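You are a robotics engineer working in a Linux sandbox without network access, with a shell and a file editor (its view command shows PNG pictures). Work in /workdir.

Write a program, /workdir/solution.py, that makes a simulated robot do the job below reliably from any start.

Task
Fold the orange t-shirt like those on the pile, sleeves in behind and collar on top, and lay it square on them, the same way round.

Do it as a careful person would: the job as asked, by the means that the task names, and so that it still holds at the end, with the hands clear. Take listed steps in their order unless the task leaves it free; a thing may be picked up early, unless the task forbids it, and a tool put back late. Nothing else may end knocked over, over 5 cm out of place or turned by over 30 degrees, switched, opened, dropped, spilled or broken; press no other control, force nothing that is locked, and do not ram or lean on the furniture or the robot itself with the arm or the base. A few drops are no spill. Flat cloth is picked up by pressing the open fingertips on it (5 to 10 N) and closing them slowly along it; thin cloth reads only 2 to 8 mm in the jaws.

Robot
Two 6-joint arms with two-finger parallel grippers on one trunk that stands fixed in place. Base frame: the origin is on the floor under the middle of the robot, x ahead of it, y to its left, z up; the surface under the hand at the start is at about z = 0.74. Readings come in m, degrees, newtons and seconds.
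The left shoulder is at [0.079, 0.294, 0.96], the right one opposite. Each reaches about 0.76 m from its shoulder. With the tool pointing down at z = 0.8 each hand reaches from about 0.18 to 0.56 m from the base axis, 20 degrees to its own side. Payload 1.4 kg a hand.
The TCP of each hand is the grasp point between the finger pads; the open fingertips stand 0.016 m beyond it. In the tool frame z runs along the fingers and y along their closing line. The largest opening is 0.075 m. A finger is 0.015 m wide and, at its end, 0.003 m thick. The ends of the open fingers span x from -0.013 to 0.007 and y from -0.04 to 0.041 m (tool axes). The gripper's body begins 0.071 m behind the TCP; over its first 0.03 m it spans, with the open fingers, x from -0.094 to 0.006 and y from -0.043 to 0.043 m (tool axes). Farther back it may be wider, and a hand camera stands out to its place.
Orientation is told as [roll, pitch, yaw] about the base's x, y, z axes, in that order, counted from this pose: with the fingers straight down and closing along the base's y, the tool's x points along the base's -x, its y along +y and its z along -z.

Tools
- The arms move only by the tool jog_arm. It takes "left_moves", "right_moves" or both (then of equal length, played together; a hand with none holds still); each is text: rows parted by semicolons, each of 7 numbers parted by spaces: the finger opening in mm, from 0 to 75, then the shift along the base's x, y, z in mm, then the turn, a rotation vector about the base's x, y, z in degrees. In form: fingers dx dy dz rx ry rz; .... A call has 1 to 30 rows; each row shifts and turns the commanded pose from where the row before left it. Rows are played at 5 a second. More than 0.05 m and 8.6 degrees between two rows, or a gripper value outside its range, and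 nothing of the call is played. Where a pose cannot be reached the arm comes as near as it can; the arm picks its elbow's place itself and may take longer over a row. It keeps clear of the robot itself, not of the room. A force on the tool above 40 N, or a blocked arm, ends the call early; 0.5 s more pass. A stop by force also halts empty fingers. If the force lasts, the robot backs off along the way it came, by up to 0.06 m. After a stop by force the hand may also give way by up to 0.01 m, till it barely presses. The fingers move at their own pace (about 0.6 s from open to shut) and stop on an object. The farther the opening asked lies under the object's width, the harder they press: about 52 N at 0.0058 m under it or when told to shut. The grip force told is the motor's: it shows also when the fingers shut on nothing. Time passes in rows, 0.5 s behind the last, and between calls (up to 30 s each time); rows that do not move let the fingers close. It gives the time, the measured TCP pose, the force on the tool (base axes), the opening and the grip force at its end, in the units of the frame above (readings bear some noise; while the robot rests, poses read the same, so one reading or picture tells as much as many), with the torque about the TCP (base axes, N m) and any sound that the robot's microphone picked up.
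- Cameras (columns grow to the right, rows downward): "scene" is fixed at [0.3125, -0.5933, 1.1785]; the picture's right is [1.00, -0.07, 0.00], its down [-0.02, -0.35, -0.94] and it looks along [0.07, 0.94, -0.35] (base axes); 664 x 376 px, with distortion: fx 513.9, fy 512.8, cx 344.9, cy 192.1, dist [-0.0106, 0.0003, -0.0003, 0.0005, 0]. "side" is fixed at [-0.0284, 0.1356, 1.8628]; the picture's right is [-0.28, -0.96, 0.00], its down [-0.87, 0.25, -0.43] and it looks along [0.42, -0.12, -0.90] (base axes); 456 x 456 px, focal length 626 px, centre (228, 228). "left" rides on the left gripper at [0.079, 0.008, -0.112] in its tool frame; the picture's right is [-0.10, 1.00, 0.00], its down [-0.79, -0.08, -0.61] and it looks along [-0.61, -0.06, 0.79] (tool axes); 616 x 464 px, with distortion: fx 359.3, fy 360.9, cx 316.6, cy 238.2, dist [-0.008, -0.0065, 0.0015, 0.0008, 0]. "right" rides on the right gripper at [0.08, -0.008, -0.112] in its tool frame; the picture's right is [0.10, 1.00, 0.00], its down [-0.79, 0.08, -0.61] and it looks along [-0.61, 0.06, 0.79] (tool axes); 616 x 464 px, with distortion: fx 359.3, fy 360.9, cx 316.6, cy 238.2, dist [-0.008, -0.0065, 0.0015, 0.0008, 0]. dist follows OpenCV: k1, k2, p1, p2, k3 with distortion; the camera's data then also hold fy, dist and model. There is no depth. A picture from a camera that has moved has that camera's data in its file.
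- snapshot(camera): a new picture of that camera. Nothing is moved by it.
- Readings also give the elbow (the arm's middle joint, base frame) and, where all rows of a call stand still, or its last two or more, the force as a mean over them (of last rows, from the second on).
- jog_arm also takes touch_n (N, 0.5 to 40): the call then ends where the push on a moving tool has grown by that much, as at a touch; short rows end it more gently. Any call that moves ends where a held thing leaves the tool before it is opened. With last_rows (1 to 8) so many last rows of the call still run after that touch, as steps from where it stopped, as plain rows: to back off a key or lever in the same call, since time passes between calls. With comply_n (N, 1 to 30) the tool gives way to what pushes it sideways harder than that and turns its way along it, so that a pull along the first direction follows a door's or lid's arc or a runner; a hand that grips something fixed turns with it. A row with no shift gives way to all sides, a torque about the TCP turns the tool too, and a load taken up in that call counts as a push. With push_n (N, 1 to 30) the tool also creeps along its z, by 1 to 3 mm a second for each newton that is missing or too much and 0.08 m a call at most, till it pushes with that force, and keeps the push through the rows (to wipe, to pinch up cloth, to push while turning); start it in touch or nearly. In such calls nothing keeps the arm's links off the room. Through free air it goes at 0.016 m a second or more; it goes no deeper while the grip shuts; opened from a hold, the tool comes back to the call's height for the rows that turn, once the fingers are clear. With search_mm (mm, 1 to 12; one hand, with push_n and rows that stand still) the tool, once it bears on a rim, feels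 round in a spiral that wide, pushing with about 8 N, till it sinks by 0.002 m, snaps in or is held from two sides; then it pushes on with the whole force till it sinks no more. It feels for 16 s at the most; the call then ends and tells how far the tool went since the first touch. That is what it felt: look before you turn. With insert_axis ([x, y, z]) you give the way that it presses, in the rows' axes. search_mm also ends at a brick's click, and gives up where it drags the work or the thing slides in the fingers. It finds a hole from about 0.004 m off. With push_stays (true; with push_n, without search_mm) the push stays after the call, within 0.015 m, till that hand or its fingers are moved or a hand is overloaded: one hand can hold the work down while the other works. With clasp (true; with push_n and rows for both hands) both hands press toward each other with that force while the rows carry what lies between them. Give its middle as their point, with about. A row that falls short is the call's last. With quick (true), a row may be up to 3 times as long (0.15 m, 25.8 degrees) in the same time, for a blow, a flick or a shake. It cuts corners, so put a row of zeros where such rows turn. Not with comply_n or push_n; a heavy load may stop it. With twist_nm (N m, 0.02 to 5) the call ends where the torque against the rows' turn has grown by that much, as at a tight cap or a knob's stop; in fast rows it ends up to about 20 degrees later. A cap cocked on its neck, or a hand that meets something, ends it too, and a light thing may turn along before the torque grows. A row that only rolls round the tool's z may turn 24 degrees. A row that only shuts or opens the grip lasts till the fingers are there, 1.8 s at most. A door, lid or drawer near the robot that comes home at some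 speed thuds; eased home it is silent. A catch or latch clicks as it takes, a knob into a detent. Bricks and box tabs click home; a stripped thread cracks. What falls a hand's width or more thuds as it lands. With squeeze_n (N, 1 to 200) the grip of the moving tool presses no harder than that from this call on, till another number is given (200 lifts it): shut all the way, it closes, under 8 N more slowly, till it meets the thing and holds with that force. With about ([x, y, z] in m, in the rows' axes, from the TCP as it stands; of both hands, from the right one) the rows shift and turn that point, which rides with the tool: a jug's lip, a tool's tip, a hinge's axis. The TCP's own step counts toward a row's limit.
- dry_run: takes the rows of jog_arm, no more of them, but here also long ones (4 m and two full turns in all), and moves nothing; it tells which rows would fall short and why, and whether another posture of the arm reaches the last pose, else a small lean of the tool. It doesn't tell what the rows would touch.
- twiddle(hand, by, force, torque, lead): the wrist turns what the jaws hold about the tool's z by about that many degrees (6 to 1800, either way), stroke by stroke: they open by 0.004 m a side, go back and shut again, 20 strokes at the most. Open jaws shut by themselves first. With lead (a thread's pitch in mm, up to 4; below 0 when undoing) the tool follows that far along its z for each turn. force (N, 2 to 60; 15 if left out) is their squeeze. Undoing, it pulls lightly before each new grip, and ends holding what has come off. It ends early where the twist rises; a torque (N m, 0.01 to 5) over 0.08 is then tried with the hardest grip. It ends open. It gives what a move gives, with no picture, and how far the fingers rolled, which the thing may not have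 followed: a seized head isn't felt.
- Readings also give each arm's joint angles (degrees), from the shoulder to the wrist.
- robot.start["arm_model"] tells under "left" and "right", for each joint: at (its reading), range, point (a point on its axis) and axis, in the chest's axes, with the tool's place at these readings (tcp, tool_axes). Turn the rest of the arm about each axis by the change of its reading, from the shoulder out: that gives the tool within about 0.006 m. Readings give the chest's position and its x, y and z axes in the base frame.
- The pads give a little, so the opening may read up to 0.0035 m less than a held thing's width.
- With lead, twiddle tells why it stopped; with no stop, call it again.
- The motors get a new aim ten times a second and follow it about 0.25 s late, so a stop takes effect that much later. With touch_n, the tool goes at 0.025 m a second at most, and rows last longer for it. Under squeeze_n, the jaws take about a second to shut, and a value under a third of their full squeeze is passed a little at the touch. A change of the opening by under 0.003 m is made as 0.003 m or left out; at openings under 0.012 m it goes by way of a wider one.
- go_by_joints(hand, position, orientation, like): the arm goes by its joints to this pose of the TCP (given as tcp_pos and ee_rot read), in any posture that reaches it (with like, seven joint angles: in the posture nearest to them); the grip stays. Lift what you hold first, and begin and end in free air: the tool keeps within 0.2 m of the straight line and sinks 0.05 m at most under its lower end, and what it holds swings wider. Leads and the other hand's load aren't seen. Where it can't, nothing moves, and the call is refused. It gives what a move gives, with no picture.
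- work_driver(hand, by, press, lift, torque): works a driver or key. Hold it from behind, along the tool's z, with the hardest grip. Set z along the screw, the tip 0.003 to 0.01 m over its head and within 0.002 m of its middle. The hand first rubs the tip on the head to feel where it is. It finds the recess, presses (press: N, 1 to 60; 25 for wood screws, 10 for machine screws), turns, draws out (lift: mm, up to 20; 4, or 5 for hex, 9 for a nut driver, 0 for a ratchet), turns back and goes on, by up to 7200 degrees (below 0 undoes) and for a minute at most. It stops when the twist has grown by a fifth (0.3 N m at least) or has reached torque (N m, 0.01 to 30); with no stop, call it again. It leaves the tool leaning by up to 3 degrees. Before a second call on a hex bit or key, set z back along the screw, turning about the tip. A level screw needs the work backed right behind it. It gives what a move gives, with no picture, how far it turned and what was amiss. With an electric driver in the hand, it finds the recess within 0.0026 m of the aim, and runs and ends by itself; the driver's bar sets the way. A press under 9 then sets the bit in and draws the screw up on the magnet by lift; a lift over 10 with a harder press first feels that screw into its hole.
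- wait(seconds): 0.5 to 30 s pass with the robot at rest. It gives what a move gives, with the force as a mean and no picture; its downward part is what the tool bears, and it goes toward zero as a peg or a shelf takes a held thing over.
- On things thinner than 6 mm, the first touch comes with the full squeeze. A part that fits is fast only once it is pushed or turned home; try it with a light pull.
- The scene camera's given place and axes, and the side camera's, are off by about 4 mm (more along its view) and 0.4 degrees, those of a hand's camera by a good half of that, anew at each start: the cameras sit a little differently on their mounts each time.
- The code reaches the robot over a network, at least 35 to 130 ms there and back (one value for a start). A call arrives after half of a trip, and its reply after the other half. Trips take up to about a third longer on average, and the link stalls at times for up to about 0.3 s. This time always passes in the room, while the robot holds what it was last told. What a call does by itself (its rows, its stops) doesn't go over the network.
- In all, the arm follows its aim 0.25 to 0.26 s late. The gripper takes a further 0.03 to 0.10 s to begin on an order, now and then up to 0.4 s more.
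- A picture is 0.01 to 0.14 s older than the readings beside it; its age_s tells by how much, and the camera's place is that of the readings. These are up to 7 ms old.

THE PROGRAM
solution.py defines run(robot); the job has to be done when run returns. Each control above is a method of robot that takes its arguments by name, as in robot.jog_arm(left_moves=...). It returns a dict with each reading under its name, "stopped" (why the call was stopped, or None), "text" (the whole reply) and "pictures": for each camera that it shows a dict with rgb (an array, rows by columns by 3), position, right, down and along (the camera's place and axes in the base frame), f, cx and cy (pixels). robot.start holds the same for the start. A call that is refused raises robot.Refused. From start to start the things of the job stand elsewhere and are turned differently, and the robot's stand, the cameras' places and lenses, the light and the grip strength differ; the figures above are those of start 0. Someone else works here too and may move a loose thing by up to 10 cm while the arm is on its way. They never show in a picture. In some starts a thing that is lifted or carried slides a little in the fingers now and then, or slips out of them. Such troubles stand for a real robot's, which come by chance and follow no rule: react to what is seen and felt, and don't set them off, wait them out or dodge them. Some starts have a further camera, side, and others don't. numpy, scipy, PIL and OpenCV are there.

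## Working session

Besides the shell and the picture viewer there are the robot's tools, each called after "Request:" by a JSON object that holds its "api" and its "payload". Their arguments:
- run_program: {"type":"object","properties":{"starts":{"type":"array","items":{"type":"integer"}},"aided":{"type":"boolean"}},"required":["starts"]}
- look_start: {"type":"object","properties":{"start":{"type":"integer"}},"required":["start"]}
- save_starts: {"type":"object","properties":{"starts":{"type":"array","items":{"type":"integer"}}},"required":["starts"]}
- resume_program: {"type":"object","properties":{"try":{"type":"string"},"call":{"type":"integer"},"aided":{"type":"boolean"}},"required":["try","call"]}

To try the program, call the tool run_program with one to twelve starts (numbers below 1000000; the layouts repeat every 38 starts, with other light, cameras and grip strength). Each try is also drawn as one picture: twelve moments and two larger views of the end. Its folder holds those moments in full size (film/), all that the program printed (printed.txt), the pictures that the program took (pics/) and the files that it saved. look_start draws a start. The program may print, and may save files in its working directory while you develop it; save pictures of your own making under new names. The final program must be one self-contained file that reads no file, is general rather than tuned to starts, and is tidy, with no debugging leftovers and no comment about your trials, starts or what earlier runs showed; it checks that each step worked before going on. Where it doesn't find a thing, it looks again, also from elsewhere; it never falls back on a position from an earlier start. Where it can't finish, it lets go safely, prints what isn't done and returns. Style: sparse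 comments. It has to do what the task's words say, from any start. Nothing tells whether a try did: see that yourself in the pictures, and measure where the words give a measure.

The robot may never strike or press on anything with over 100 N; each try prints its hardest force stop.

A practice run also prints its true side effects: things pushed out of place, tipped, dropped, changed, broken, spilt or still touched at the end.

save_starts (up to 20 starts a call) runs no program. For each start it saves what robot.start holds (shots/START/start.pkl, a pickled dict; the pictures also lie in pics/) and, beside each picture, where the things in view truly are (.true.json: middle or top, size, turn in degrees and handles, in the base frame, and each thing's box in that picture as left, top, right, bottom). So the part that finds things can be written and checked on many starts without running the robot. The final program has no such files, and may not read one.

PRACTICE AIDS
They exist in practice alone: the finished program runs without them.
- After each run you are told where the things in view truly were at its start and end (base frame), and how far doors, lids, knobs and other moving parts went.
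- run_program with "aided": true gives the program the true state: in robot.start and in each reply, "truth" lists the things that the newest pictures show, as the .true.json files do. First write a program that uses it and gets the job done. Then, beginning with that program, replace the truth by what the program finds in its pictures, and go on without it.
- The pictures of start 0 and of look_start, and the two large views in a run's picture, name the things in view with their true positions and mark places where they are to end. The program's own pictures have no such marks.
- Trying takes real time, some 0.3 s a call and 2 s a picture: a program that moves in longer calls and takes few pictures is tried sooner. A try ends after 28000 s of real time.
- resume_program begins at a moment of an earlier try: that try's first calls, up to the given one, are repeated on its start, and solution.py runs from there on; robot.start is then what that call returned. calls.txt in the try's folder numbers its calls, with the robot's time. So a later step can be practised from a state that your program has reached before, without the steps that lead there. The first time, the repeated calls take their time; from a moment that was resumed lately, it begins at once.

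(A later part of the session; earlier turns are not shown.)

View /workdir/tmp/s.png

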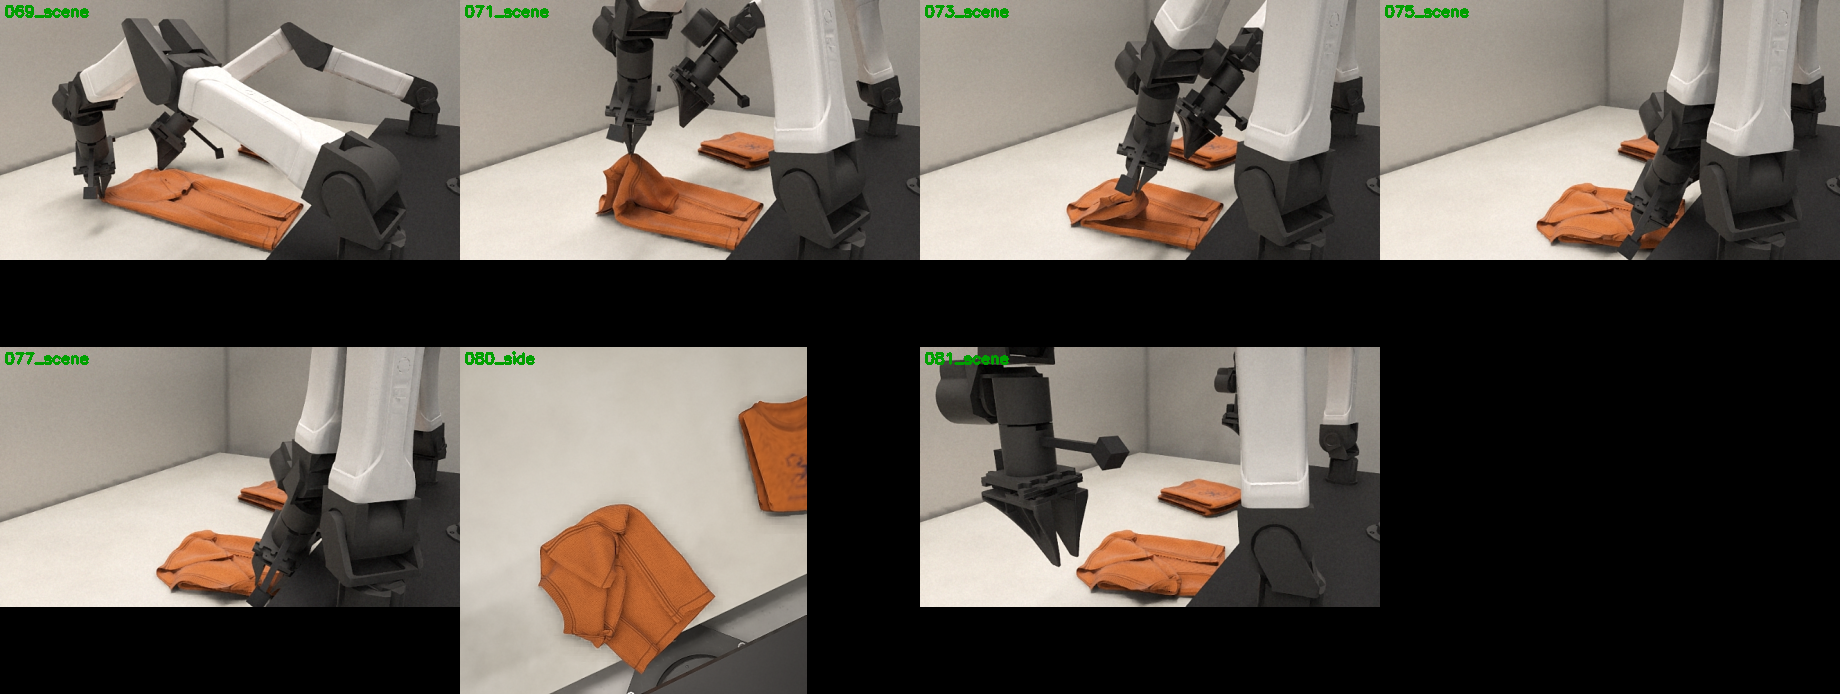

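```bash
cd /workdir; ls; wc -l base.py lib1.py e1*.py vis1.py; cat base.py
```

```text
base.py
e1.py
e10.py
e11.py
e12.py
e13.py
e14.py
e2.py
e3.py
e4.py
e5.py
e6.py
e7.py
e8.py
e9.py
keys.py
kin.py
last.py
lib1.py
mk.sh
mock.py
mont.py
pics
runs
sheet.py
sheets.py
shots
solution.py
start0
summ.py
t1.py
t2.py
t3.py
tmp
top.py
vis0.py
vis1.py
vis2.py
  158 base.py
  203 lib1.py
   25 e1.py
   25 e10.py
   92 e11.py
    4 e12.py
    4 e13.py
    4 e14.py
   39 vis1.py
  554 total
import numpy as np, time, pickle
from scipy.spatial.transform import Rotation as Rot
R0=np.diag([-1.,1,-1])
def eul(r): return Rot.from_euler('xyz',r,degrees=True).as_matrix()@R0
def ori(yaw=0,tilt=0,az=0):
    a=np.radians(az)
    return Rot.from_rotvec(np.radians(tilt)*np.array([np.sin(a),-np.cos(a),0])).as_matrix()@Rot.from_euler('z',yaw,degrees=True).as_matrix()@R0
def log(*a):
    with open('log.txt','a') as f: print(*a,file=f)
class B:
    def __init__(s,robot):
        s.r=robot; s.last=robot.start; s.log=[]
        s.p={h:s.pos(h) for h in('left','right')}; s.R={h:s.rot(h) for h in('left','right')}
        s.g={h:(75. if s.last[h+'_width']>0.06 else 0. if s.last[h+'_width']<0.02 else s.last[h+'_width']*1000) for h in('left','right')}
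    def pos(s,h): return np.array(s.last[h+'_tcp_pos'])
    def rot(s,h): return eul(s.last[h+'_ee_rot'])
    def sync(s,h): s.p[h]=s.pos(h); s.R[h]=s.rot(h)
    def show(s,tag,hs):
        l=s.last
        for h in hs:
            log(f"{tag} t={l['time_s']} {h} cmd {s.p[h].round(4)} got {l[h+'_tcp_pos']} rot {l[h+'_ee_rot']} F {l[h+'_contact_force']} w {l[h+'_width']} gf {l[h+'_gripper_force']} {l['stopped'] or ''}")
    def play(s,paths,tag='',**kw):
        n=max(len(v) for v in paths.values())
        paths={h:[(s.p[h],s.R[h],s.g[h])]+v+[v[-1]]*(n-len(v)) for h,v in paths.items()}; fine={h:[] for h in paths}
        for i in range(n):
            W={h:Rot.from_matrix(v[i+1][1]@v[i][1].T).as_rotvec() for h,v in paths.items()}
            m=int(np.ceil(max(max(np.linalg.norm(v[i+1][0]-v[i][0])/0.049,np.degrees(np.linalg.norm(W[h]))/8.5,1e-6) for h,v in paths.items())))
            for h,v in paths.items():
                fine[h]+=[(v[i][0]+(v[i+1][0]-v[i][0])*j/m,Rot.from_rotvec(W[h]*j/m).as_matrix()@v[i][1],v[i+1][2]) for j in range(1,m+1)]
        paths=fine; n=len(fine[h])
        for a in range(0,n,30):
            args={}
            for h,path in paths.items():
                rows=[]
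                for i in range(a,min(n,a+30)):
                    p,R,g=path[min(i,len(path)-1)]
                    d=(p-s.p[h])*1000; w=Rot.from_matrix(R@s.R[h].T).as_rotvec(degrees=True)
                    rows.append(' '.join(f'{x:.3f}' for x in [g,*d,*w])); s.p[h]=np.array(p);s.R[h]=R;s.g[h]=g
                args[h+'_moves']='; '.join(rows)
            s.last=s.r.jog_arm(**args,**kw)
            s.show(tag,paths)
            bad=[k+str(v) for k,v in s.last.items() if 'out of reach' in k]
            if bad or s.last['stopped']:
                log('STOP',bad,s.last['stopped'])
                for h in paths: s.sync(h)
                break
        return s.last
    def go(s,tag='',step=0.03,n=None,hold=0,kw={},**T):
        tg={}
        m=1
        for h,t in T.items():
            p=s.p[h] if t[0] is None else np.array(t[0],float); R=s.R[h] if len(t)<2 or t[1] is None else t[1]; g=s.g[h] if len(t)<3 else t[2]
            w=Rot.from_matrix(R@s.R[h].T).as_rotvec()
            m=max(m,np.linalg.norm(p-s.p[h])/step,np.degrees(np.linalg.norm(w))/8); tg[h]=(p,w,g)
        n=n or int(np.ceil(m))
        paths={h:[(s.p[h]+(p-s.p[h])*u,Rot.from_rotvec(w*u).as_matrix()@s.R[h],s.g[h]+(g-s.g[h])*u) for u in list(np.arange(1,n+1)/n)+[1]*hold] for h,(p,w,g) in tg.items()}
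        return s.play(paths,tag,**kw)
    def snap(s,*cams):
        for c in cams:
            r=s.r.snapshot(camera=c); s.log.append(r)
        return r
Z=0.74
def shirt(r):
    return [t for t in r['truth'] if 'own_corners' in t][0]
def frame(t):
    c=np.array(t['own_corners']); o=(c[0]+c[1])/2; u=np.array(t['neck'])-o; u[2]=0;u/=np.linalg.norm(u); o[2]=Z
    return o,u,np.array([-u[1],u[0],0])
UP=np.array([0,0,1.])
TIP=np.array([-0.003,0,0.016])
def tcp(tip,R): return np.array(tip)-R@TIP
def tip(b,h): return b.pos(h)+b.rot(h)@TIP
def tilted(yaw,pitch=0,roll=0):
    return Rot.from_euler('xyz',[roll,-pitch,yaw],degrees=True).as_matrix()@R0
def truth(b,cam='side'):
    r=b.snap(cam)
    for t in r['truth']:
        if 'size' not in t or 'own_corners' in t: log('  TRUTH',t)
    return r
def unit(v): v=np.asarray(v,float); return v/np.linalg.norm(v)
class Reach:
    def __init__(s,m,chest):
        pt=np.array(m['point'])+chest; ax=np.array(m['axis']); R=np.array(m['tool_axes']).T
        w=pt[6]+ax[6]*((pt[5]-pt[6])@ax[6])
        s.base=pt[0][:2]; s.sh=np.array([np.linalg.norm(pt[1][:2]-s.base),pt[1][2]])
        s.l=[np.linalg.norm(pt[3]-pt[1]),np.linalg.norm(pt[4]-pt[3]),np.linalg.norm(w-pt[4])]
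        p=np.array(m['tcp'])+chest; s.off=R.T@(w-p)
        at=np.array(m['at'])[[1,3,4]]; s.zero=at-s.raw(p,R)[0][:3]
        s.rng=np.array(m['range'])[[1,3,4,5,6]]; s.rng[3]-=90
    def raw(s,p,R):
        w=p+R@s.off; rad=unit(np.r_[w[:2]-s.base,0]); n=np.cross([0,0,1.],rad); z=R[:,2]
        d=unit(z-n*(z@n)); e=w-s.l[2]*d
        x=np.array([(e[:2]-s.base)@rad[:2],e[2]])-s.sh; D=np.linalg.norm(x); a,b=s.l[:2]
        c=np.arccos(np.clip((a*a+D*D-b*b)/(2*a*D),-1,1)); el=np.arccos(np.clip((D*D-a*a-b*b)/(2*a*b),-1,1))
        q2=np.arctan2(x[0],x[1])-c; q4=np.arctan2(d@rad,d[2])%(2*np.pi)-q2-el
        a5=np.cross(d,n); y0=np.cross(a5,z); y0*=np.sign(y0@n)
        q6=np.arctan2(np.cross(y0,R[:,1])@z,y0@R[:,1])
        return np.degrees([q2,el,q4,np.arcsin(z@n),q6]),a+b-D
    def joints(s,p,R):
        q,spare=s.raw(np.asarray(p,float),R); q[:3]+=s.zero; return q,spare
    def slack(s,p,R):
        q,spare=s.joints(p,R)
        return min((q-s.rng[:,0]).min(),(s.rng[:,1]-q).min(),(spare-0.012)*1000)
def turn(axis,deg): return Rot.from_rotvec(unit(axis)*np.radians(deg)).as_matrix()
def reachers(robot):
    return {h:Reach(robot.start.get('arm_model',MODEL)[h],np.array(robot.start['chest position'])) for h in('left','right')}
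def lean(k,t,R,axis=None,need=5):
    if axis is None:
        r=np.r_[t[:2]-k.base,0]; axis=np.cross(r,UP)
    for a in range(0,70):
        Q=turn(axis,a)@R
        if k.slack(tcp(t,Q),Q)>need: return Q
    log('UNREACHABLE',t); return R
def run(robot):
    try: main(robot)
    except Exception as e:
        import traceback; log(traceback.format_exc()); print('ERR',repr(e)[:200])

def hand(yaw,roll=0,pitch=0): return turn(UP,yaw)@turn([1,0,0],roll)@turn([0,-1,0],pitch)@R0
def fit(k,p,yaw,roll=0,pitch=0,need=5):
    best=None
    for a in list(np.arange(pitch,40,2.)):
        R=hand(yaw,roll,a)
        if k.slack(tcp(p,R),R)>need: return R
    for r in np.arange(0,60,2.):
        R=turn(np.cross(np.r_[p[:2]-k.base,0],UP),r)@hand(yaw,roll*max(0,1-r/20),40-r*0.8)
        if k.slack(tcp(p,R),R)>need: return R
    log('UNREACHABLE',p); return R
def bow(s): return (1.03-np.hypot(2*s-1,0.25))/0.78
def sink(k,p,force=7): return float(np.clip(0.02*force*np.sum((p[:2]-k.base)**2),0.006,0.022))
def heading(u): return np.degrees(np.arctan2(u[1],u[0]))
import cv2
def project(c,P):
    R=np.array([c['right'],c['down'],c['along']]); q=(P-np.array(c['position']))@R.T
    x=q[...,0]/q[...,2]; y=q[...,1]/q[...,2]
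    if 'dist' in c:
        k1,k2,p1,p2,k3=c['dist']; r2=x*x+y*y; k=1+k1*r2+k2*r2*r2+k3*r2**3
        x,y=x*k+2*p1*x*y+p2*(r2+2*x*x),y*k+p1*(r2+2*y*y)+2*p2*x*y
    return np.stack([c['f']*x+c['cx'],c.get('fy',c['f'])*y+c['cy']],-1)
def orange(rgb):
    f=cv2.GaussianBlur(rgb,(0,0),0.8).astype(float); r,g,b=f[...,0],f[...,1],f[...,2]
    return ((r-b)/(r+10)>0.4)&(r>70)&(r>g*1.2)
def blob(c,near,z=0.748):
    X,Y=np.meshgrid(np.arange(0.1,0.85,0.002),np.arange(-0.8,0.6,0.002),indexing='ij')
    px=project(c,np.stack([X,Y,X*0+z],-1)).astype(np.float32)
    m=cv2.remap(orange(c['rgb']).astype(np.uint8),px[...,0],px[...,1],cv2.INTER_NEAREST)
    n,lab,st,ce=cv2.connectedComponentsWithStats(m); best=None
    for i in range(1,n):
        if st[i,4]<1000: continue
        P=np.c_[X[lab==i],Y[lab==i]]; d=np.linalg.norm(P.mean(0)-near[:2])
        if best is None or d<best[0]: best=(d,P)
    return best[1]
def strip(b):
    P=blob(truth(b)['pictures']['side'],np.array([0.45,0.05]))
    m=P.mean(0); u=np.linalg.svd(P-m,full_matrices=False)[2][0]; u*=np.sign(u[0]); a=(P-m)@u
    v=np.array([-u[1],u[0]]); w=(P-m)@v; a0=np.percentile(a[abs(w)<0.03],0.3)
    log('strip',m,heading(u),'len',a.max()-a0,'widths',[round(np.ptp(w[abs(a-a0-t)<0.003]),3) for t in(0.02,0.1,0.22,0.3,0.39)])
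    return np.r_[m+u*a0,Z],np.r_[u,0],np.r_[v,0]
MODEL={'left': {'at': [12.52, 8.57, 0.0, 101.93, 69.18, 90.13, 12.17], 'range': [[-148.0, 173.0], [-88.0, 118.0], [0.0, 0.0], [2.0, 175.0], [-88.0, 88.0], [2.0, 178.0], [-118.0, 118.0]], 'point': [[0.06, 0.3, -0.0409], [0.0795, 0.2956, 0.0], [0.0795, 0.2956, 0.0], [0.1179, 0.2871, 0.2611], [0.3625, 0.2328, 0.2315], [0.4015, 0.2242, 0.1577], [0.3631, 0.2328, 0.1222]], 'axis': [[0.0, 0.0, -1.0], [0.2167, 0.9762, 0.0], [0.0, 0.0, 0.0], [0.2167, 0.9762, 0.0], [0.2167, 0.9762, 0.0], [0.9762, -0.2167, 0.0057], [-0.006, -0.0009, 1.0]], 'slides': [False, False, False, False, False, False, False], 'tcp': [0.3199, 0.2332, -0.0091], 'tool_axes': [[-1.0, 0.0061, -0.006], [0.006, 1.0, 0.001], [0.006, 0.0009, -1.0]]}, 'right': {'at': [44.29, 16.99, 0.0, 81.56, 81.03, 89.97, 43.67], 'range': [[-148.0, 173.0], [-88.0, 118.0], [0.0, 0.0], [2.0, 175.0], [-88.0, 88.0], [2.0, 178.0], [-118.0, 118.0]], 'point': [[0.06, -0.3, -0.0409], [0.0743, -0.286, 0.0], [0.0743, -0.286, 0.0], [0.1295, -0.2321, 0.2525], [0.3093, -0.0567, 0.2754], [0.338, -0.0288, 0.2017], [0.3099, -0.0562, 0.1661]], 'axis': [[0.0, 0.0, 1.0], [-0.6983, 0.7158, 0.0], [0.0, 0.0, 0.0], [-0.6983, 0.7158, 0.0], [-0.6983, 0.7158, 0.0], [-0.7157, -0.6983, -0.0074], [0.0048, 0.0056, -1.0]], 'slides': [False, False, False, False, False, False, False], 'tcp': [0.2665, -0.0559, 0.0349], 'tool_axes': [[-0.9999, -0.0109, -0.0049], [-0.0109, 0.9999, 0.0055], [0.0048, 0.0056, -1.0]]}}
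```

```bash
cd /workdir; cat lib1.py; cat e11.py; cat e13.py; cat e14.py; cat mk.sh; cat keys.py
```

```text
HAND={-1:'right',1:'left'}
def pinch(b,h,k,e,out,R,depth=0.022,gap=0.006,tip_in=5,force=7,snap=False,zc=0.0,least=0.0012):
    for attempt in range(3):
        span=depth+gap; c=e+out*(gap-span/2); c[2]=Z+zc; aim=c.copy(); press=sink(k,c,force)
        Q=turn(np.cross(UP,out),tip_in+(0,-4,3)[attempt])@R
        Q=lean(k,c-out*span/2-UP*press,Q,axis=out*np.sign(np.cross(c-np.r_[k.base,0],UP)@out),need=5)
        y=Q[:,1]; w=span/np.hypot(*y[:2]); dz=abs(y[2])*w/2
        b.go('above',hold=2,step=0.04,**{h:(tcp(c+UP*(0.015+dz),Q),Q,w*1000)})
        d=aim-tip(b,h); d[2]=0; c=c+d*0.7
        b.go('down',step=0.005,hold=1,**{h:(tcp(c-UP*(press-dz),Q),)})
        if snap: b.snap(h)
        inner=tip(b,h)-out*span/2
        gs=list(np.arange(w*1000-4,11,-4))+[0,0,0,0]
        b.play({h:[(tcp(c-out*0.5*span*(1-g/1000/w)-UP*(press-dz*g/1000/w),Q),Q,g) for g in gs]},'close')
        inner[2]=Z
        if b.last[h+'_width']>least: break
        log('MISS'); b.go('open',n=1,**{h:(b.p[h]+UP*(press+0.01),None,w*1000)}); depth+=0.003
    return inner,Q
def drag(b,K,o,u,o1,yaw1,U=0.17,Vv=0.115,force=5):
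    yaw0=heading(u)
    def at(s,sg,z):
        a=yaw0+(yaw1-yaw0)*s; m0=o+U*u; m1=o1+U*turn(UP,yaw1)[:,0]
        p=m0+(m1-m0)*s+turn(UP,a)[:,1]*sg*Vv; k=K[HAND[sg]]
        return p+UP*(z if z>0 else -sink(k,p,force))
    R={}
    for sg in(-1,1):
        k=K[HAND[sg]]; far=max([at(0,sg,0),at(1,sg,0)],key=lambda p:np.linalg.norm(p[:2]-k.base)); R[sg]=lean(k,far,ori((yaw0+yaw1)/2),need=10)
    def T(s,z):
        out={}
        for sg in(-1,1):
            Q=turn(UP,(yaw1-yaw0)*(s-0.5))@R[sg]; out[HAND[sg]]=(tcp(at(s,sg,z),Q),Q,0)
        return out
    b.go('over',step=0.045,**T(0,0.06)); b.go('over',hold=1,step=0.03,**T(0,0.018))
    b.go('press',step=0.005,**T(0,0))
    n=int(max(np.linalg.norm(at(1,sg,0)-at(0,sg,0)) for sg in(-1,1))/0.012)+1
    b.play({h:[T(s,0)[h] for s in list(np.arange(1,n+1)/n)+[1]] for h in('left','right')},'slide')
    b.go('lift',step=0.02,**T(1,0.06))
def park(b,*sgs):
    b.go('park',step=0.045,**{HAND[sg]:([0.3,sg*0.37,0.92],ori(0)) for sg in sgs})
def hem(b,K,o,u,v,sg,hu=0.018,hroll=22,hend=0.04,hap=0.8,hd=0.022,**_):
    yaw=heading(u); h=HAND[sg]; k=K[h]
    p0,R=pinch(b,h,k,o+hu*u+sg*v*0.1665,sg*v,hand(yaw,0,-8),hd)
    p1=o+hu*u+sg*v*hend; d=np.linalg.norm(p1-p0)/2
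    n=12; path=[(tcp(p0,R),R,0)]
    for s in np.arange(1,n+1)/n:
        p=p0+(p1-p0)*s+UP*(hap*d*bow(s)+0.018*s)
        Rs=fit(k,p,yaw,sg*(hroll*s-5*(1-s)),-8,3); path.append((tcp(p,Rs),Rs,0))
    b.play({h:path+[path[-1]]},'arc')
    b.go('open',n=1,**{h:(None,None,24)})
    p=p-sg*v*0.025+UP*0.003; Rs=fit(k,p,yaw,sg*hroll,-8,3)
    b.go('off',step=0.012,**{h:(tcp(p,Rs),Rs)})
    p=p+UP*0.05; Rs=fit(k,p,yaw,sg*hroll*0.5,0,3)
    b.go('up',**{h:(tcp(p,Rs),Rs)})
    b.go('park',step=0.045,**{h:([0.36,sg*0.25,0.86],ori(0))})
    truth(b)
def sleeve(b,K,o,u,v,sg,apex=0.75,roll=15,extra=-0.02,zend=0.02,du=0.0,sd=0.022,vf=0.092,wo=24,zs=0.008,**_):
    yaw=heading(u); h=HAND[sg]; k=K[h]
    out=sg*v; e0=o+0.336*u+sg*v*0.259
    shift=np.array(shirt(b.last)['own_corners'][3 if sg<0 else 2])-(o+0.3463*u+sg*0.2524*v); shift[2]=0
    log('shift',shift)
    p0,R=pinch(b,h,k,e0+shift,out,hand(yaw),sd)
    q0=e0-out*sd
    d=(q0-o)@v*sg-vf
    p1=q0-sg*v*(2*d+extra)+u*du
    n=20; path=[(tcp(p0,R),R,0)]
    for s in np.arange(1,n+1)/n:
        p=p0+(p1-p0)*s+UP*(apex*d*bow(s)+zend*s)
        Rs=fit(k,p,yaw,sg*(roll*s-5*(1-s)))
        path.append((tcp(p,Rs),Rs,0))
    b.play({h:path+[path[-1]]},'arc')
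    b.snap(h)
    path=[]
    for dv,z,g in[(0.004,zend,8),(0.008,zend,16),(0.012,zend,wo),(0.018,zs+0.004,wo),(0.028,zs,wo),(0.04,zs,wo),(0.045,zs+0.015,wo),(0.04,0.045,wo),(0.025,0.08,wo)]:
        p=p1-out*dv+UP*z; Rs=fit(k,p,yaw,sg*roll*max(0,1-dv/0.04)); path.append((tcp(p,Rs),Rs,g))
    b.play({h:path[:6]},'off'); b.play({h:path[6:]},'up')
    park(b,sg)
    truth(b)
def sides(b,K,V,yc=0.0):
    o,u,v=frame(shirt(b.r.start))
    drag(b,K,o,u,np.array([V.get('hx',0.225),yc,Z]),0)
    park(b,-1,1); o,u,v=frame(shirt(truth(b)))
    for sg in(-1,1):
        hem(b,K,o,u,v,sg,**V)
        sleeve(b,K,o,u,v,sg,**V)
        if sg<0:
            t=shirt(b.last); c=np.array(t['own_corners'][1]); c[2]=Z
            u=unit(np.r_[(np.array(t['neck'])-c)[:2],0]); u=turn(UP,np.degrees(np.arctan2(0.1665,0.435)))@u; v=np.cross(UP,u); o=c-v*0.1665
def pinch2(b,K,T,depth=0.022,gap=0.006,tip_in=5,force=7,least=0.0012,zc=0.0):
    span=depth+gap; C={};Q={};W={};D={};P={}
    for h,(e,out,R) in T.items():
        C[h]=e+out*(gap-span/2); C[h][2]=Z+zc; P[h]=sink(K[h],C[h],force)
        Q[h]=turn(np.cross(UP,out),tip_in)@R
        y=Q[h][:,1]; W[h]=span/np.hypot(*y[:2]); D[h]=abs(y[2])*W[h]/2+abs(Q[h][2,0])*0.007
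    b.go('over',step=0.045,**{h:(tcp(C[h]+UP*(0.05+D[h]),Q[h]),Q[h],W[h]*1000) for h in T})
    b.go('above',hold=2,step=0.02,**{h:(tcp(C[h]+UP*(0.018+D[h]),Q[h]),Q[h],W[h]*1000) for h in T})
    for h in T: d=C[h]-tip(b,h); d[2]=0; C[h]=C[h]+d*0.9
    b.go('down',step=0.005,hold=1,**{h:(tcp(C[h]-UP*(P[h]-D[h]),Q[h]),) for h in T})
    inner={h:tip(b,h)-T[h][1]*span/2 for h in T}
    fs=list(np.arange(1,0.35,-0.13)[1:])+[0,0,0,0]
    b.play({h:[(tcp(C[h]-T[h][1]*0.5*span*(1-f)-UP*(P[h]-D[h]),Q[h]),Q[h],W[h]*1000*f) for f in fs] for h in T},'close')
    for h in T: inner[h][2]=Z
    return inner,Q
def half2(b,K,o,u,v,apex=0.75,uend=0.41,hv=0.065,hd=0.024,th=28,zend=0.03,zs=0.02,sweep=0.04,watch=False,**_):
    yaw=heading(u)
    def pose(sg,p,pitch=0):
        for a in np.arange(pitch,60,1.5):
            R=turn(v,-a)@turn(u,-sg*th)@ori(yaw-sg*90)
            if K[HAND[sg]].slack(tcp(p,R),R)>5: break
        return R
    p0,Q=pinch2(b,K,{HAND[sg]:(o+sg*hv*v,-u,turn(u,-sg*th)@ori(yaw-sg*90)) for sg in(-1,1)},hd)
    def at(sg,a,z,g):
        p=o+u*a+v*sg*hv+UP*z; R=pose(sg,p); return tcp(p,R),R,g
    d=(uend-hd)/2; n=26
    path=[(hd+2*d*s,apex*d*bow(s)+zend*s,0) for s in np.arange(1,n+1)/n]
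    b.play({HAND[sg]:[at(sg,*x) for x in path[:13]] for sg in(-1,1)},'arc'); b.snap('scene')
    b.play({HAND[sg]:[at(sg,*x) for x in path[13:]+path[-1:]] for sg in(-1,1)},'arc'); b.snap('scene')
    path=[(uend+0.004,zend,8),(uend+0.008,zend,16),(uend+0.012,zend,24),(uend+0.02,zs+0.003,24),(uend+sweep*0.75,zs,24),(uend+sweep,zs,24),(uend+sweep,zs+0.02,24),(uend+0.02,0.08,24),(uend-0.03,0.11,24)]
    b.play({HAND[sg]:[at(sg,*x) for x in path] for sg in(-1,1)},'off')
    b.go('apart',step=0.045,**{HAND[sg]:(o+0.22*u+sg*0.2*v+UP*0.16,ori(-sg*45)) for sg in(-1,1)})
    park(b,-1,1); truth(b); b.snap('scene')
def packet(b):
    P=blob(truth(b)['pictures']['side'],np.array([0.55,0.05]))
    (cx,cy),(w,h),a=cv2.minAreaRect(P.astype(np.float32)); a=(a+45)%90-45
    u=turn(UP,a)[:,0]; v=np.cross(UP,u); A=P@u[:2]; Bv=P@v[:2]
    o=u*np.percentile(A,0.7)+v*(np.percentile(Bv,1)+np.percentile(Bv,99))/2; o[2]=Z
    log('packet',o,a,np.ptp(A),np.ptp(Bv)); return o,u,v,np.ptp(A)
def pile(b):
    t=max([t for t in b.last['truth'] if 'size' in t],key=lambda t:t['centre'][2]); log(t)
    return np.array(t['centre']),t['yaw']+90
def carry(b,K,o,u,v,L,pc,pyaw,pd=0.032,ptip=20,tilt=55,over=0.02,**_):
    h='right'; k=K[h]; yaw=heading(u)
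    p0,R=pinch(b,h,k,o,-u,ori(yaw+90),pd,gap=0.008,tip_in=ptip,snap=True,least=0.002)
    b.snap(h)
    top=np.array([0.37,-0.1,Z+0.25]); path=[]
    for s in np.arange(1,15)/14:
        p=p0+(top-p0)*[s*s,s*s,np.sin(s*np.pi/2)]; Q=lean(k,p,turn(v,-ptip*(1-s))@ori(yaw+90)); path.append((tcp(p,Q),Q,0))
    b.play({h:path},'lift'); b.snap('scene')
    path=[]
    for s in np.arange(1,25)/24:
        Q=lean(k,top,ori(yaw+90+(pyaw-yaw-180)*s)); path.append((tcp(top,Q),Q,0))
    b.play({h:path},'spin'); b.snap('scene')
    U=turn(UP,pyaw)[:,0]; Vv=np.cross(UP,U); zt=pc[2]+0.0105; hang=L-pd+0.005
    near=pc-U*L/2; near[2]=zt
    def at(a,z,t,g=0):
        p=near+U*a+UP*z; Q=lean(k,p,turn(Vv,-t)@ori(pyaw-90)); return tcp(p,Q),Q,g
    a0=L+over-0.02
    b.go('across',step=0.025,**{h:at(a0,hang+0.03,35)}); b.snap('scene')
    path=[]; n=20
    for s in np.arange(0,n+1)/n:
        path.append(at(pd+(a0-pd)*(1-s)**1.0,0.014+(hang-0.014)*np.cos(s*np.pi/2)**1.2*(1-0.25*np.sin(s*np.pi)),35+(tilt-35)*s))
    b.play({h:path[:8]},'lay'); b.snap('scene')
    b.play({h:path[8:]+path[-1:]},'lay'); b.snap('scene',h)
    b.play({h:[at(pd,0.014,tilt,10),at(pd-0.003,0.016,tilt,18),at(pd-0.01,0.017,tilt,24),at(pd-0.02,0.017,tilt,26),at(pd-0.035,0.017,tilt,26),at(pd-0.05,0.02,tilt,26),at(pd-0.06,0.05,tilt-8,26),at(pd-0.06,0.09,tilt-16,26)]},'off')
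    b.snap(h)
    b.go('away',step=0.045,**{h:([0.3,-0.1,0.98],ori(-30))}); truth(b); b.snap('scene')
def haul(b,K,o,u,v,L,pc,pyaw,pd=0.032,ptip=20,lift=0.04,W=0.2,gu=0.5,roll=20,**_):
    h='right'; k=K[h]; yaw=heading(u)
    e=o+u*L*gu-v*W/2
    p0,R=pinch(b,h,k,e,-v,ori(yaw),pd,gap=0.008,tip_in=ptip,snap=True,least=0.002)
    b.snap(h)
    U=turn(UP,pyaw)[:,0]; Vv=np.cross(UP,U); zt=pc[2]+0.0105
    def pose(p,yw,r,g=0):
        Q=lean(k,p,hand(yw,r)); return tcp(p,Q),Q,g
    c=pc+U*L*(gu-0.5); c[2]=zt
    p1=c+Vv*0.13+UP*lift; path=[]; n=int(np.linalg.norm(p1-p0)/0.012)
    for s in np.arange(1,n+1)/n:
        p=p0+(p1-p0)*[s,s,np.sin(s*np.pi/2)]; path.append(pose(p,yaw+(pyaw-yaw)*s,ptip+(45-ptip)*s))
    b.play({h:path},'lift'); b.snap('scene',h)
    def at(a,z,r,g=0): return pose(c+Vv*a+UP*z,pyaw,r,g)
    end=-W/2+pd-0.01
    path=[at(0.13+(end-0.13)*s,lift+(0.012-lift)*max(0,(s-0.3)/0.7),45+(roll-45)*s) for s in np.arange(1,19)/18]
    b.play({h:path[:9]},'haul'); b.snap('scene',h)
    b.play({h:path[9:]+path[-1:]},'haul'); b.snap('scene',h)
    b.play({h:[at(end,0.012,roll,10),at(end-0.004,0.014,roll,18),at(end-0.01,0.015,roll,24),at(end-0.02,0.015,roll,26),at(end-0.035,0.015,roll*0.7,26),at(end-0.05,0.02,roll*0.4,26),at(end-0.05,0.05,0,26),at(end-0.04,0.09,0,26)]},'off')
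    b.go('away',step=0.045,**{h:([0.3,-0.5,0.98],ori(0))}); truth(b); b.snap('scene')
def slerp(A,Bm,s): return Rot.from_rotvec(Rot.from_matrix(Bm@A.T).as_rotvec()*s).as_matrix()@A
def shoulders(b,o,u,v):
    P=blob(b.last['pictures']['side'],np.array([0.45,0.05]),0.745)-o[:2]; A=P@u[:2]; Bv=P@v[:2]; out={}
    for sg in(-1,1):
        i=np.argmax(A*0.6+sg*Bv*0.8); out[sg]=o+A[i]*u+Bv[i]*v; log('shoulder',A[i],Bv[i])
    return out
def half3(b,K,o,u,v,apex=0.75,uend=0.035,hd=0.024,th=25,zend=0.025,ang=55,tilt=30,**_):
    yaw=heading(u); S=shoulders(b,o,u,v); T={}
    for sg in(-1,1):
        out=turn(UP,sg*ang)@u; k=K[HAND[sg]]; c=S[sg]-out*hd-UP*0.02
        R=ori(yaw-sg*(90-ang)); R5=turn(np.cross(UP,out),5)@R
        ax=out*np.sign(np.cross(c-np.r_[k.base,0],UP)@out); Q=lean(k,c,R5,axis=ax,need=6)
        T[HAND[sg]]=(S[sg],out,turn(np.cross(UP,out),-5)@Q)
    p0,Q=pinch2(b,K,T,hd); b.snap('scene')
    n=26; paths={}
    for sg in(-1,1):
        h=HAND[sg]; k=K[h]; a=p0[h]; e=a+u*(uend-(a-o)@u); d=np.linalg.norm(e-a)/2
        R1=turn(v,-tilt)@turn(u,-sg*th)@ori(yaw-sg*70); path=[]
        for s in np.arange(1,n+1)/n:
            p=a+(e-a)*s+UP*(apex*d*bow(s)+zend*s); R=lean(k,p,slerp(Q[h],R1,s)); path.append((tcp(p,R),R,0))
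        path.append(path[-1])
        for du,z,g in[(0.002,zend,10),(0.006,zend,18),(0.012,zend,24),(0.025,zend,24),(0.035,zend+0.01,24),(0.035,0.07,24),(0.0,0.11,24)]:
            p=e-u*du+UP*z; path.append((tcp(p,R1),R1,g))
        paths[h]=path
    for a,c in((0,13),(13,20),(20,27),(27,40)):
        b.play({h:p[a:c] for h,p in paths.items()},'arc'); b.snap('scene')
    b.go('apart',step=0.045,**{HAND[sg]:(o+0.1*u+sg*0.2*v+UP*0.16,ori(-sg*45)) for sg in(-1,1)})
    park(b,-1,1); truth(b); b.snap('scene')
HAND={-1:'right',1:'left'}
def pinch(b,h,k,e,out,R,depth=0.022,gap=0.006,tip_in=5,force=7,snap=False,zc=0.0,least=0.0012):
    for attempt in range(3):
        span=depth+gap; c=e+out*(gap-span/2); c[2]=Z+zc; aim=c.copy(); press=sink(k,c,force)
        Q=turn(np.cross(UP,out),tip_in+(0,-4,3)[attempt])@R
        Q=lean(k,c-out*span/2-UP*press,Q,axis=out*np.sign(np.cross(c-np.r_[k.base,0],UP)@out),need=5)
        y=Q[:,1]; w=span/np.hypot(*y[:2]); dz=abs(y[2])*w/2
        b.go('above',hold=2,step=0.04,**{h:(tcp(c+UP*(0.015+dz),Q),Q,w*1000)})
        d=aim-tip(b,h); d[2]=0; c=c+d*0.7
        b.go('down',step=0.005,hold=1,**{h:(tcp(c-UP*(press-dz),Q),)})
        if snap: b.snap(h)
        inner=tip(b,h)-out*span/2
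        gs=list(np.arange(w*1000-4,11,-4))+[0,0,0,0]
        b.play({h:[(tcp(c-out*0.5*span*(1-g/1000/w)-UP*(press-dz*g/1000/w),Q),Q,g) for g in gs]},'close')
        inner[2]=Z
        if b.last[h+'_width']>least: break
        log('MISS'); b.go('open',n=1,**{h:(b.p[h]+UP*(press+0.01),None,w*1000)}); depth+=0.003
    return inner,Q
def drag(b,K,o,u,o1,yaw1,U=0.17,Vv=0.115,force=5):
    yaw0=heading(u)
    def at(s,sg,z):
        a=yaw0+(yaw1-yaw0)*s; m0=o+U*u; m1=o1+U*turn(UP,yaw1)[:,0]
        p=m0+(m1-m0)*s+turn(UP,a)[:,1]*sg*Vv; k=K[HAND[sg]]
        return p+UP*(z if z>0 else -sink(k,p,force))
    R={}
    for sg in(-1,1):
        k=K[HAND[sg]]; far=max([at(0,sg,0),at(1,sg,0)],key=lambda p:np.linalg.norm(p[:2]-k.base)); R[sg]=lean(k,far,ori((yaw0+yaw1)/2),need=10)
    def T(s,z):
        out={}
        for sg in(-1,1):
            Q=turn(UP,(yaw1-yaw0)*(s-0.5))@R[sg]; out[HAND[sg]]=(tcp(at(s,sg,z),Q),Q,0)
        return out
    b.go('over',step=0.045,**T(0,0.06)); b.go('over',hold=1,step=0.03,**T(0,0.018))
    b.go('press',step=0.005,**T(0,0))
    n=int(max(np.linalg.norm(at(1,sg,0)-at(0,sg,0)) for sg in(-1,1))/0.012)+1
    b.play({h:[T(s,0)[h] for s in list(np.arange(1,n+1)/n)+[1]] for h in('left','right')},'slide')
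    b.go('lift',step=0.02,**T(1,0.06))
def park(b,*sgs):
    b.go('park',step=0.045,**{HAND[sg]:([0.3,sg*0.37,0.92],ori(0)) for sg in sgs})
def hem(b,K,o,u,v,sg,hu=0.018,hroll=22,hend=0.04,hap=0.8,hd=0.022,**_):
    yaw=heading(u); h=HAND[sg]; k=K[h]
    p0,R=pinch(b,h,k,o+hu*u+sg*v*0.1665,sg*v,hand(yaw,0,-8),hd)
    p1=o+hu*u+sg*v*hend; d=np.linalg.norm(p1-p0)/2
    n=12; path=[(tcp(p0,R),R,0)]
    for s in np.arange(1,n+1)/n:
        p=p0+(p1-p0)*s+UP*(hap*d*bow(s)+0.018*s)
        Rs=fit(k,p,yaw,sg*(hroll*s-5*(1-s)),-8,3); path.append((tcp(p,Rs),Rs,0))
    b.play({h:path+[path[-1]]},'arc')
    b.go('open',n=1,**{h:(None,None,24)})
    p=p-sg*v*0.025+UP*0.003; Rs=fit(k,p,yaw,sg*hroll,-8,3)
    b.go('off',step=0.012,**{h:(tcp(p,Rs),Rs)})
    p=p+UP*0.05; Rs=fit(k,p,yaw,sg*hroll*0.5,0,3)
    b.go('up',**{h:(tcp(p,Rs),Rs)})
    b.go('park',step=0.045,**{h:([0.36,sg*0.25,0.86],ori(0))})
    truth(b)
def sleeve(b,K,o,u,v,sg,apex=0.75,roll=15,extra=-0.02,zend=0.02,du=0.0,sd=0.022,vf=0.092,wo=24,zs=0.008,**_):
    yaw=heading(u); h=HAND[sg]; k=K[h]
    out=sg*v; e0=o+0.336*u+sg*v*0.259
    shift=np.array(shirt(b.last)['own_corners'][3 if sg<0 else 2])-(o+0.3463*u+sg*0.2524*v); shift[2]=0
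    log('shift',shift)
    p0,R=pinch(b,h,k,e0+shift,out,hand(yaw),sd)
    q0=e0-out*sd
    d=(q0-o)@v*sg-vf
    p1=q0-sg*v*(2*d+extra)+u*du
    n=20; path=[(tcp(p0,R),R,0)]
    for s in np.arange(1,n+1)/n:
        p=p0+(p1-p0)*s+UP*(apex*d*bow(s)+zend*s)
        Rs=fit(k,p,yaw,sg*(roll*s-5*(1-s)))
        path.append((tcp(p,Rs),Rs,0))
    b.play({h:path+[path[-1]]},'arc')
    b.snap(h)
    path=[]
    for dv,z,g in[(0.004,zend,8),(0.008,zend,16),(0.012,zend,wo),(0.018,zs+0.004,wo),(0.028,zs,wo),(0.04,zs,wo),(0.045,zs+0.015,wo),(0.04,0.045,wo),(0.025,0.08,wo)]:
        p=p1-out*dv+UP*z; Rs=fit(k,p,yaw,sg*roll*max(0,1-dv/0.04)); path.append((tcp(p,Rs),Rs,g))
    b.play({h:path[:6]},'off'); b.play({h:path[6:]},'up')
    park(b,sg)
    truth(b)
def sides(b,K,V,yc=0.0):
    o,u,v=frame(shirt(b.r.start))
    drag(b,K,o,u,np.array([V.get('hx',0.225),yc,Z]),0)
    park(b,-1,1); o,u,v=frame(shirt(truth(b)))
    for sg in(-1,1):
        hem(b,K,o,u,v,sg,**V)
        sleeve(b,K,o,u,v,sg,**V)
        if sg<0:
            t=shirt(b.last); c=np.array(t['own_corners'][1]); c[2]=Z
            u=unit(np.r_[(np.array(t['neck'])-c)[:2],0]); u=turn(UP,np.degrees(np.arctan2(0.1665,0.435)))@u; v=np.cross(UP,u); o=c-v*0.1665
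def main(robot):
    b=B(robot); K=reachers(robot)
    V,yc=[({},0.03),({},0.06),(dict(hend=0.015),0.0),({},0.0),(dict(hend=0.015,zs=0.014),0.0),(dict(zs=0.014),0.06)][KEYS[robot.start['pictures']['side']['position'][0]]]
    log(V,yc)
    sides(b,K,V,yc)
def main(robot):
    b=B(robot); K=reachers(robot)
    o,u,v,L=packet(b); pc,pyaw=pile(b)
    haul(b,K,o,u,v,L,pc,pyaw,**V)
def main(robot):
    b=B(robot); K=reachers(robot)
    o,u,v=strip(b)
    half3(b,K,o,u,v,**V)
mk () 
{ 
    ( cat base.py lib1.py;
    echo "V=dict($2)";
    cat $1 ) > solution.py
}
import pickle,sys
print('KEYS=',{float(pickle.load(open(f'shots/{s}/start.pkl','rb'))['pictures']['side']['position'][0]):i for i,s in enumerate(sys.argv[1:])})
```

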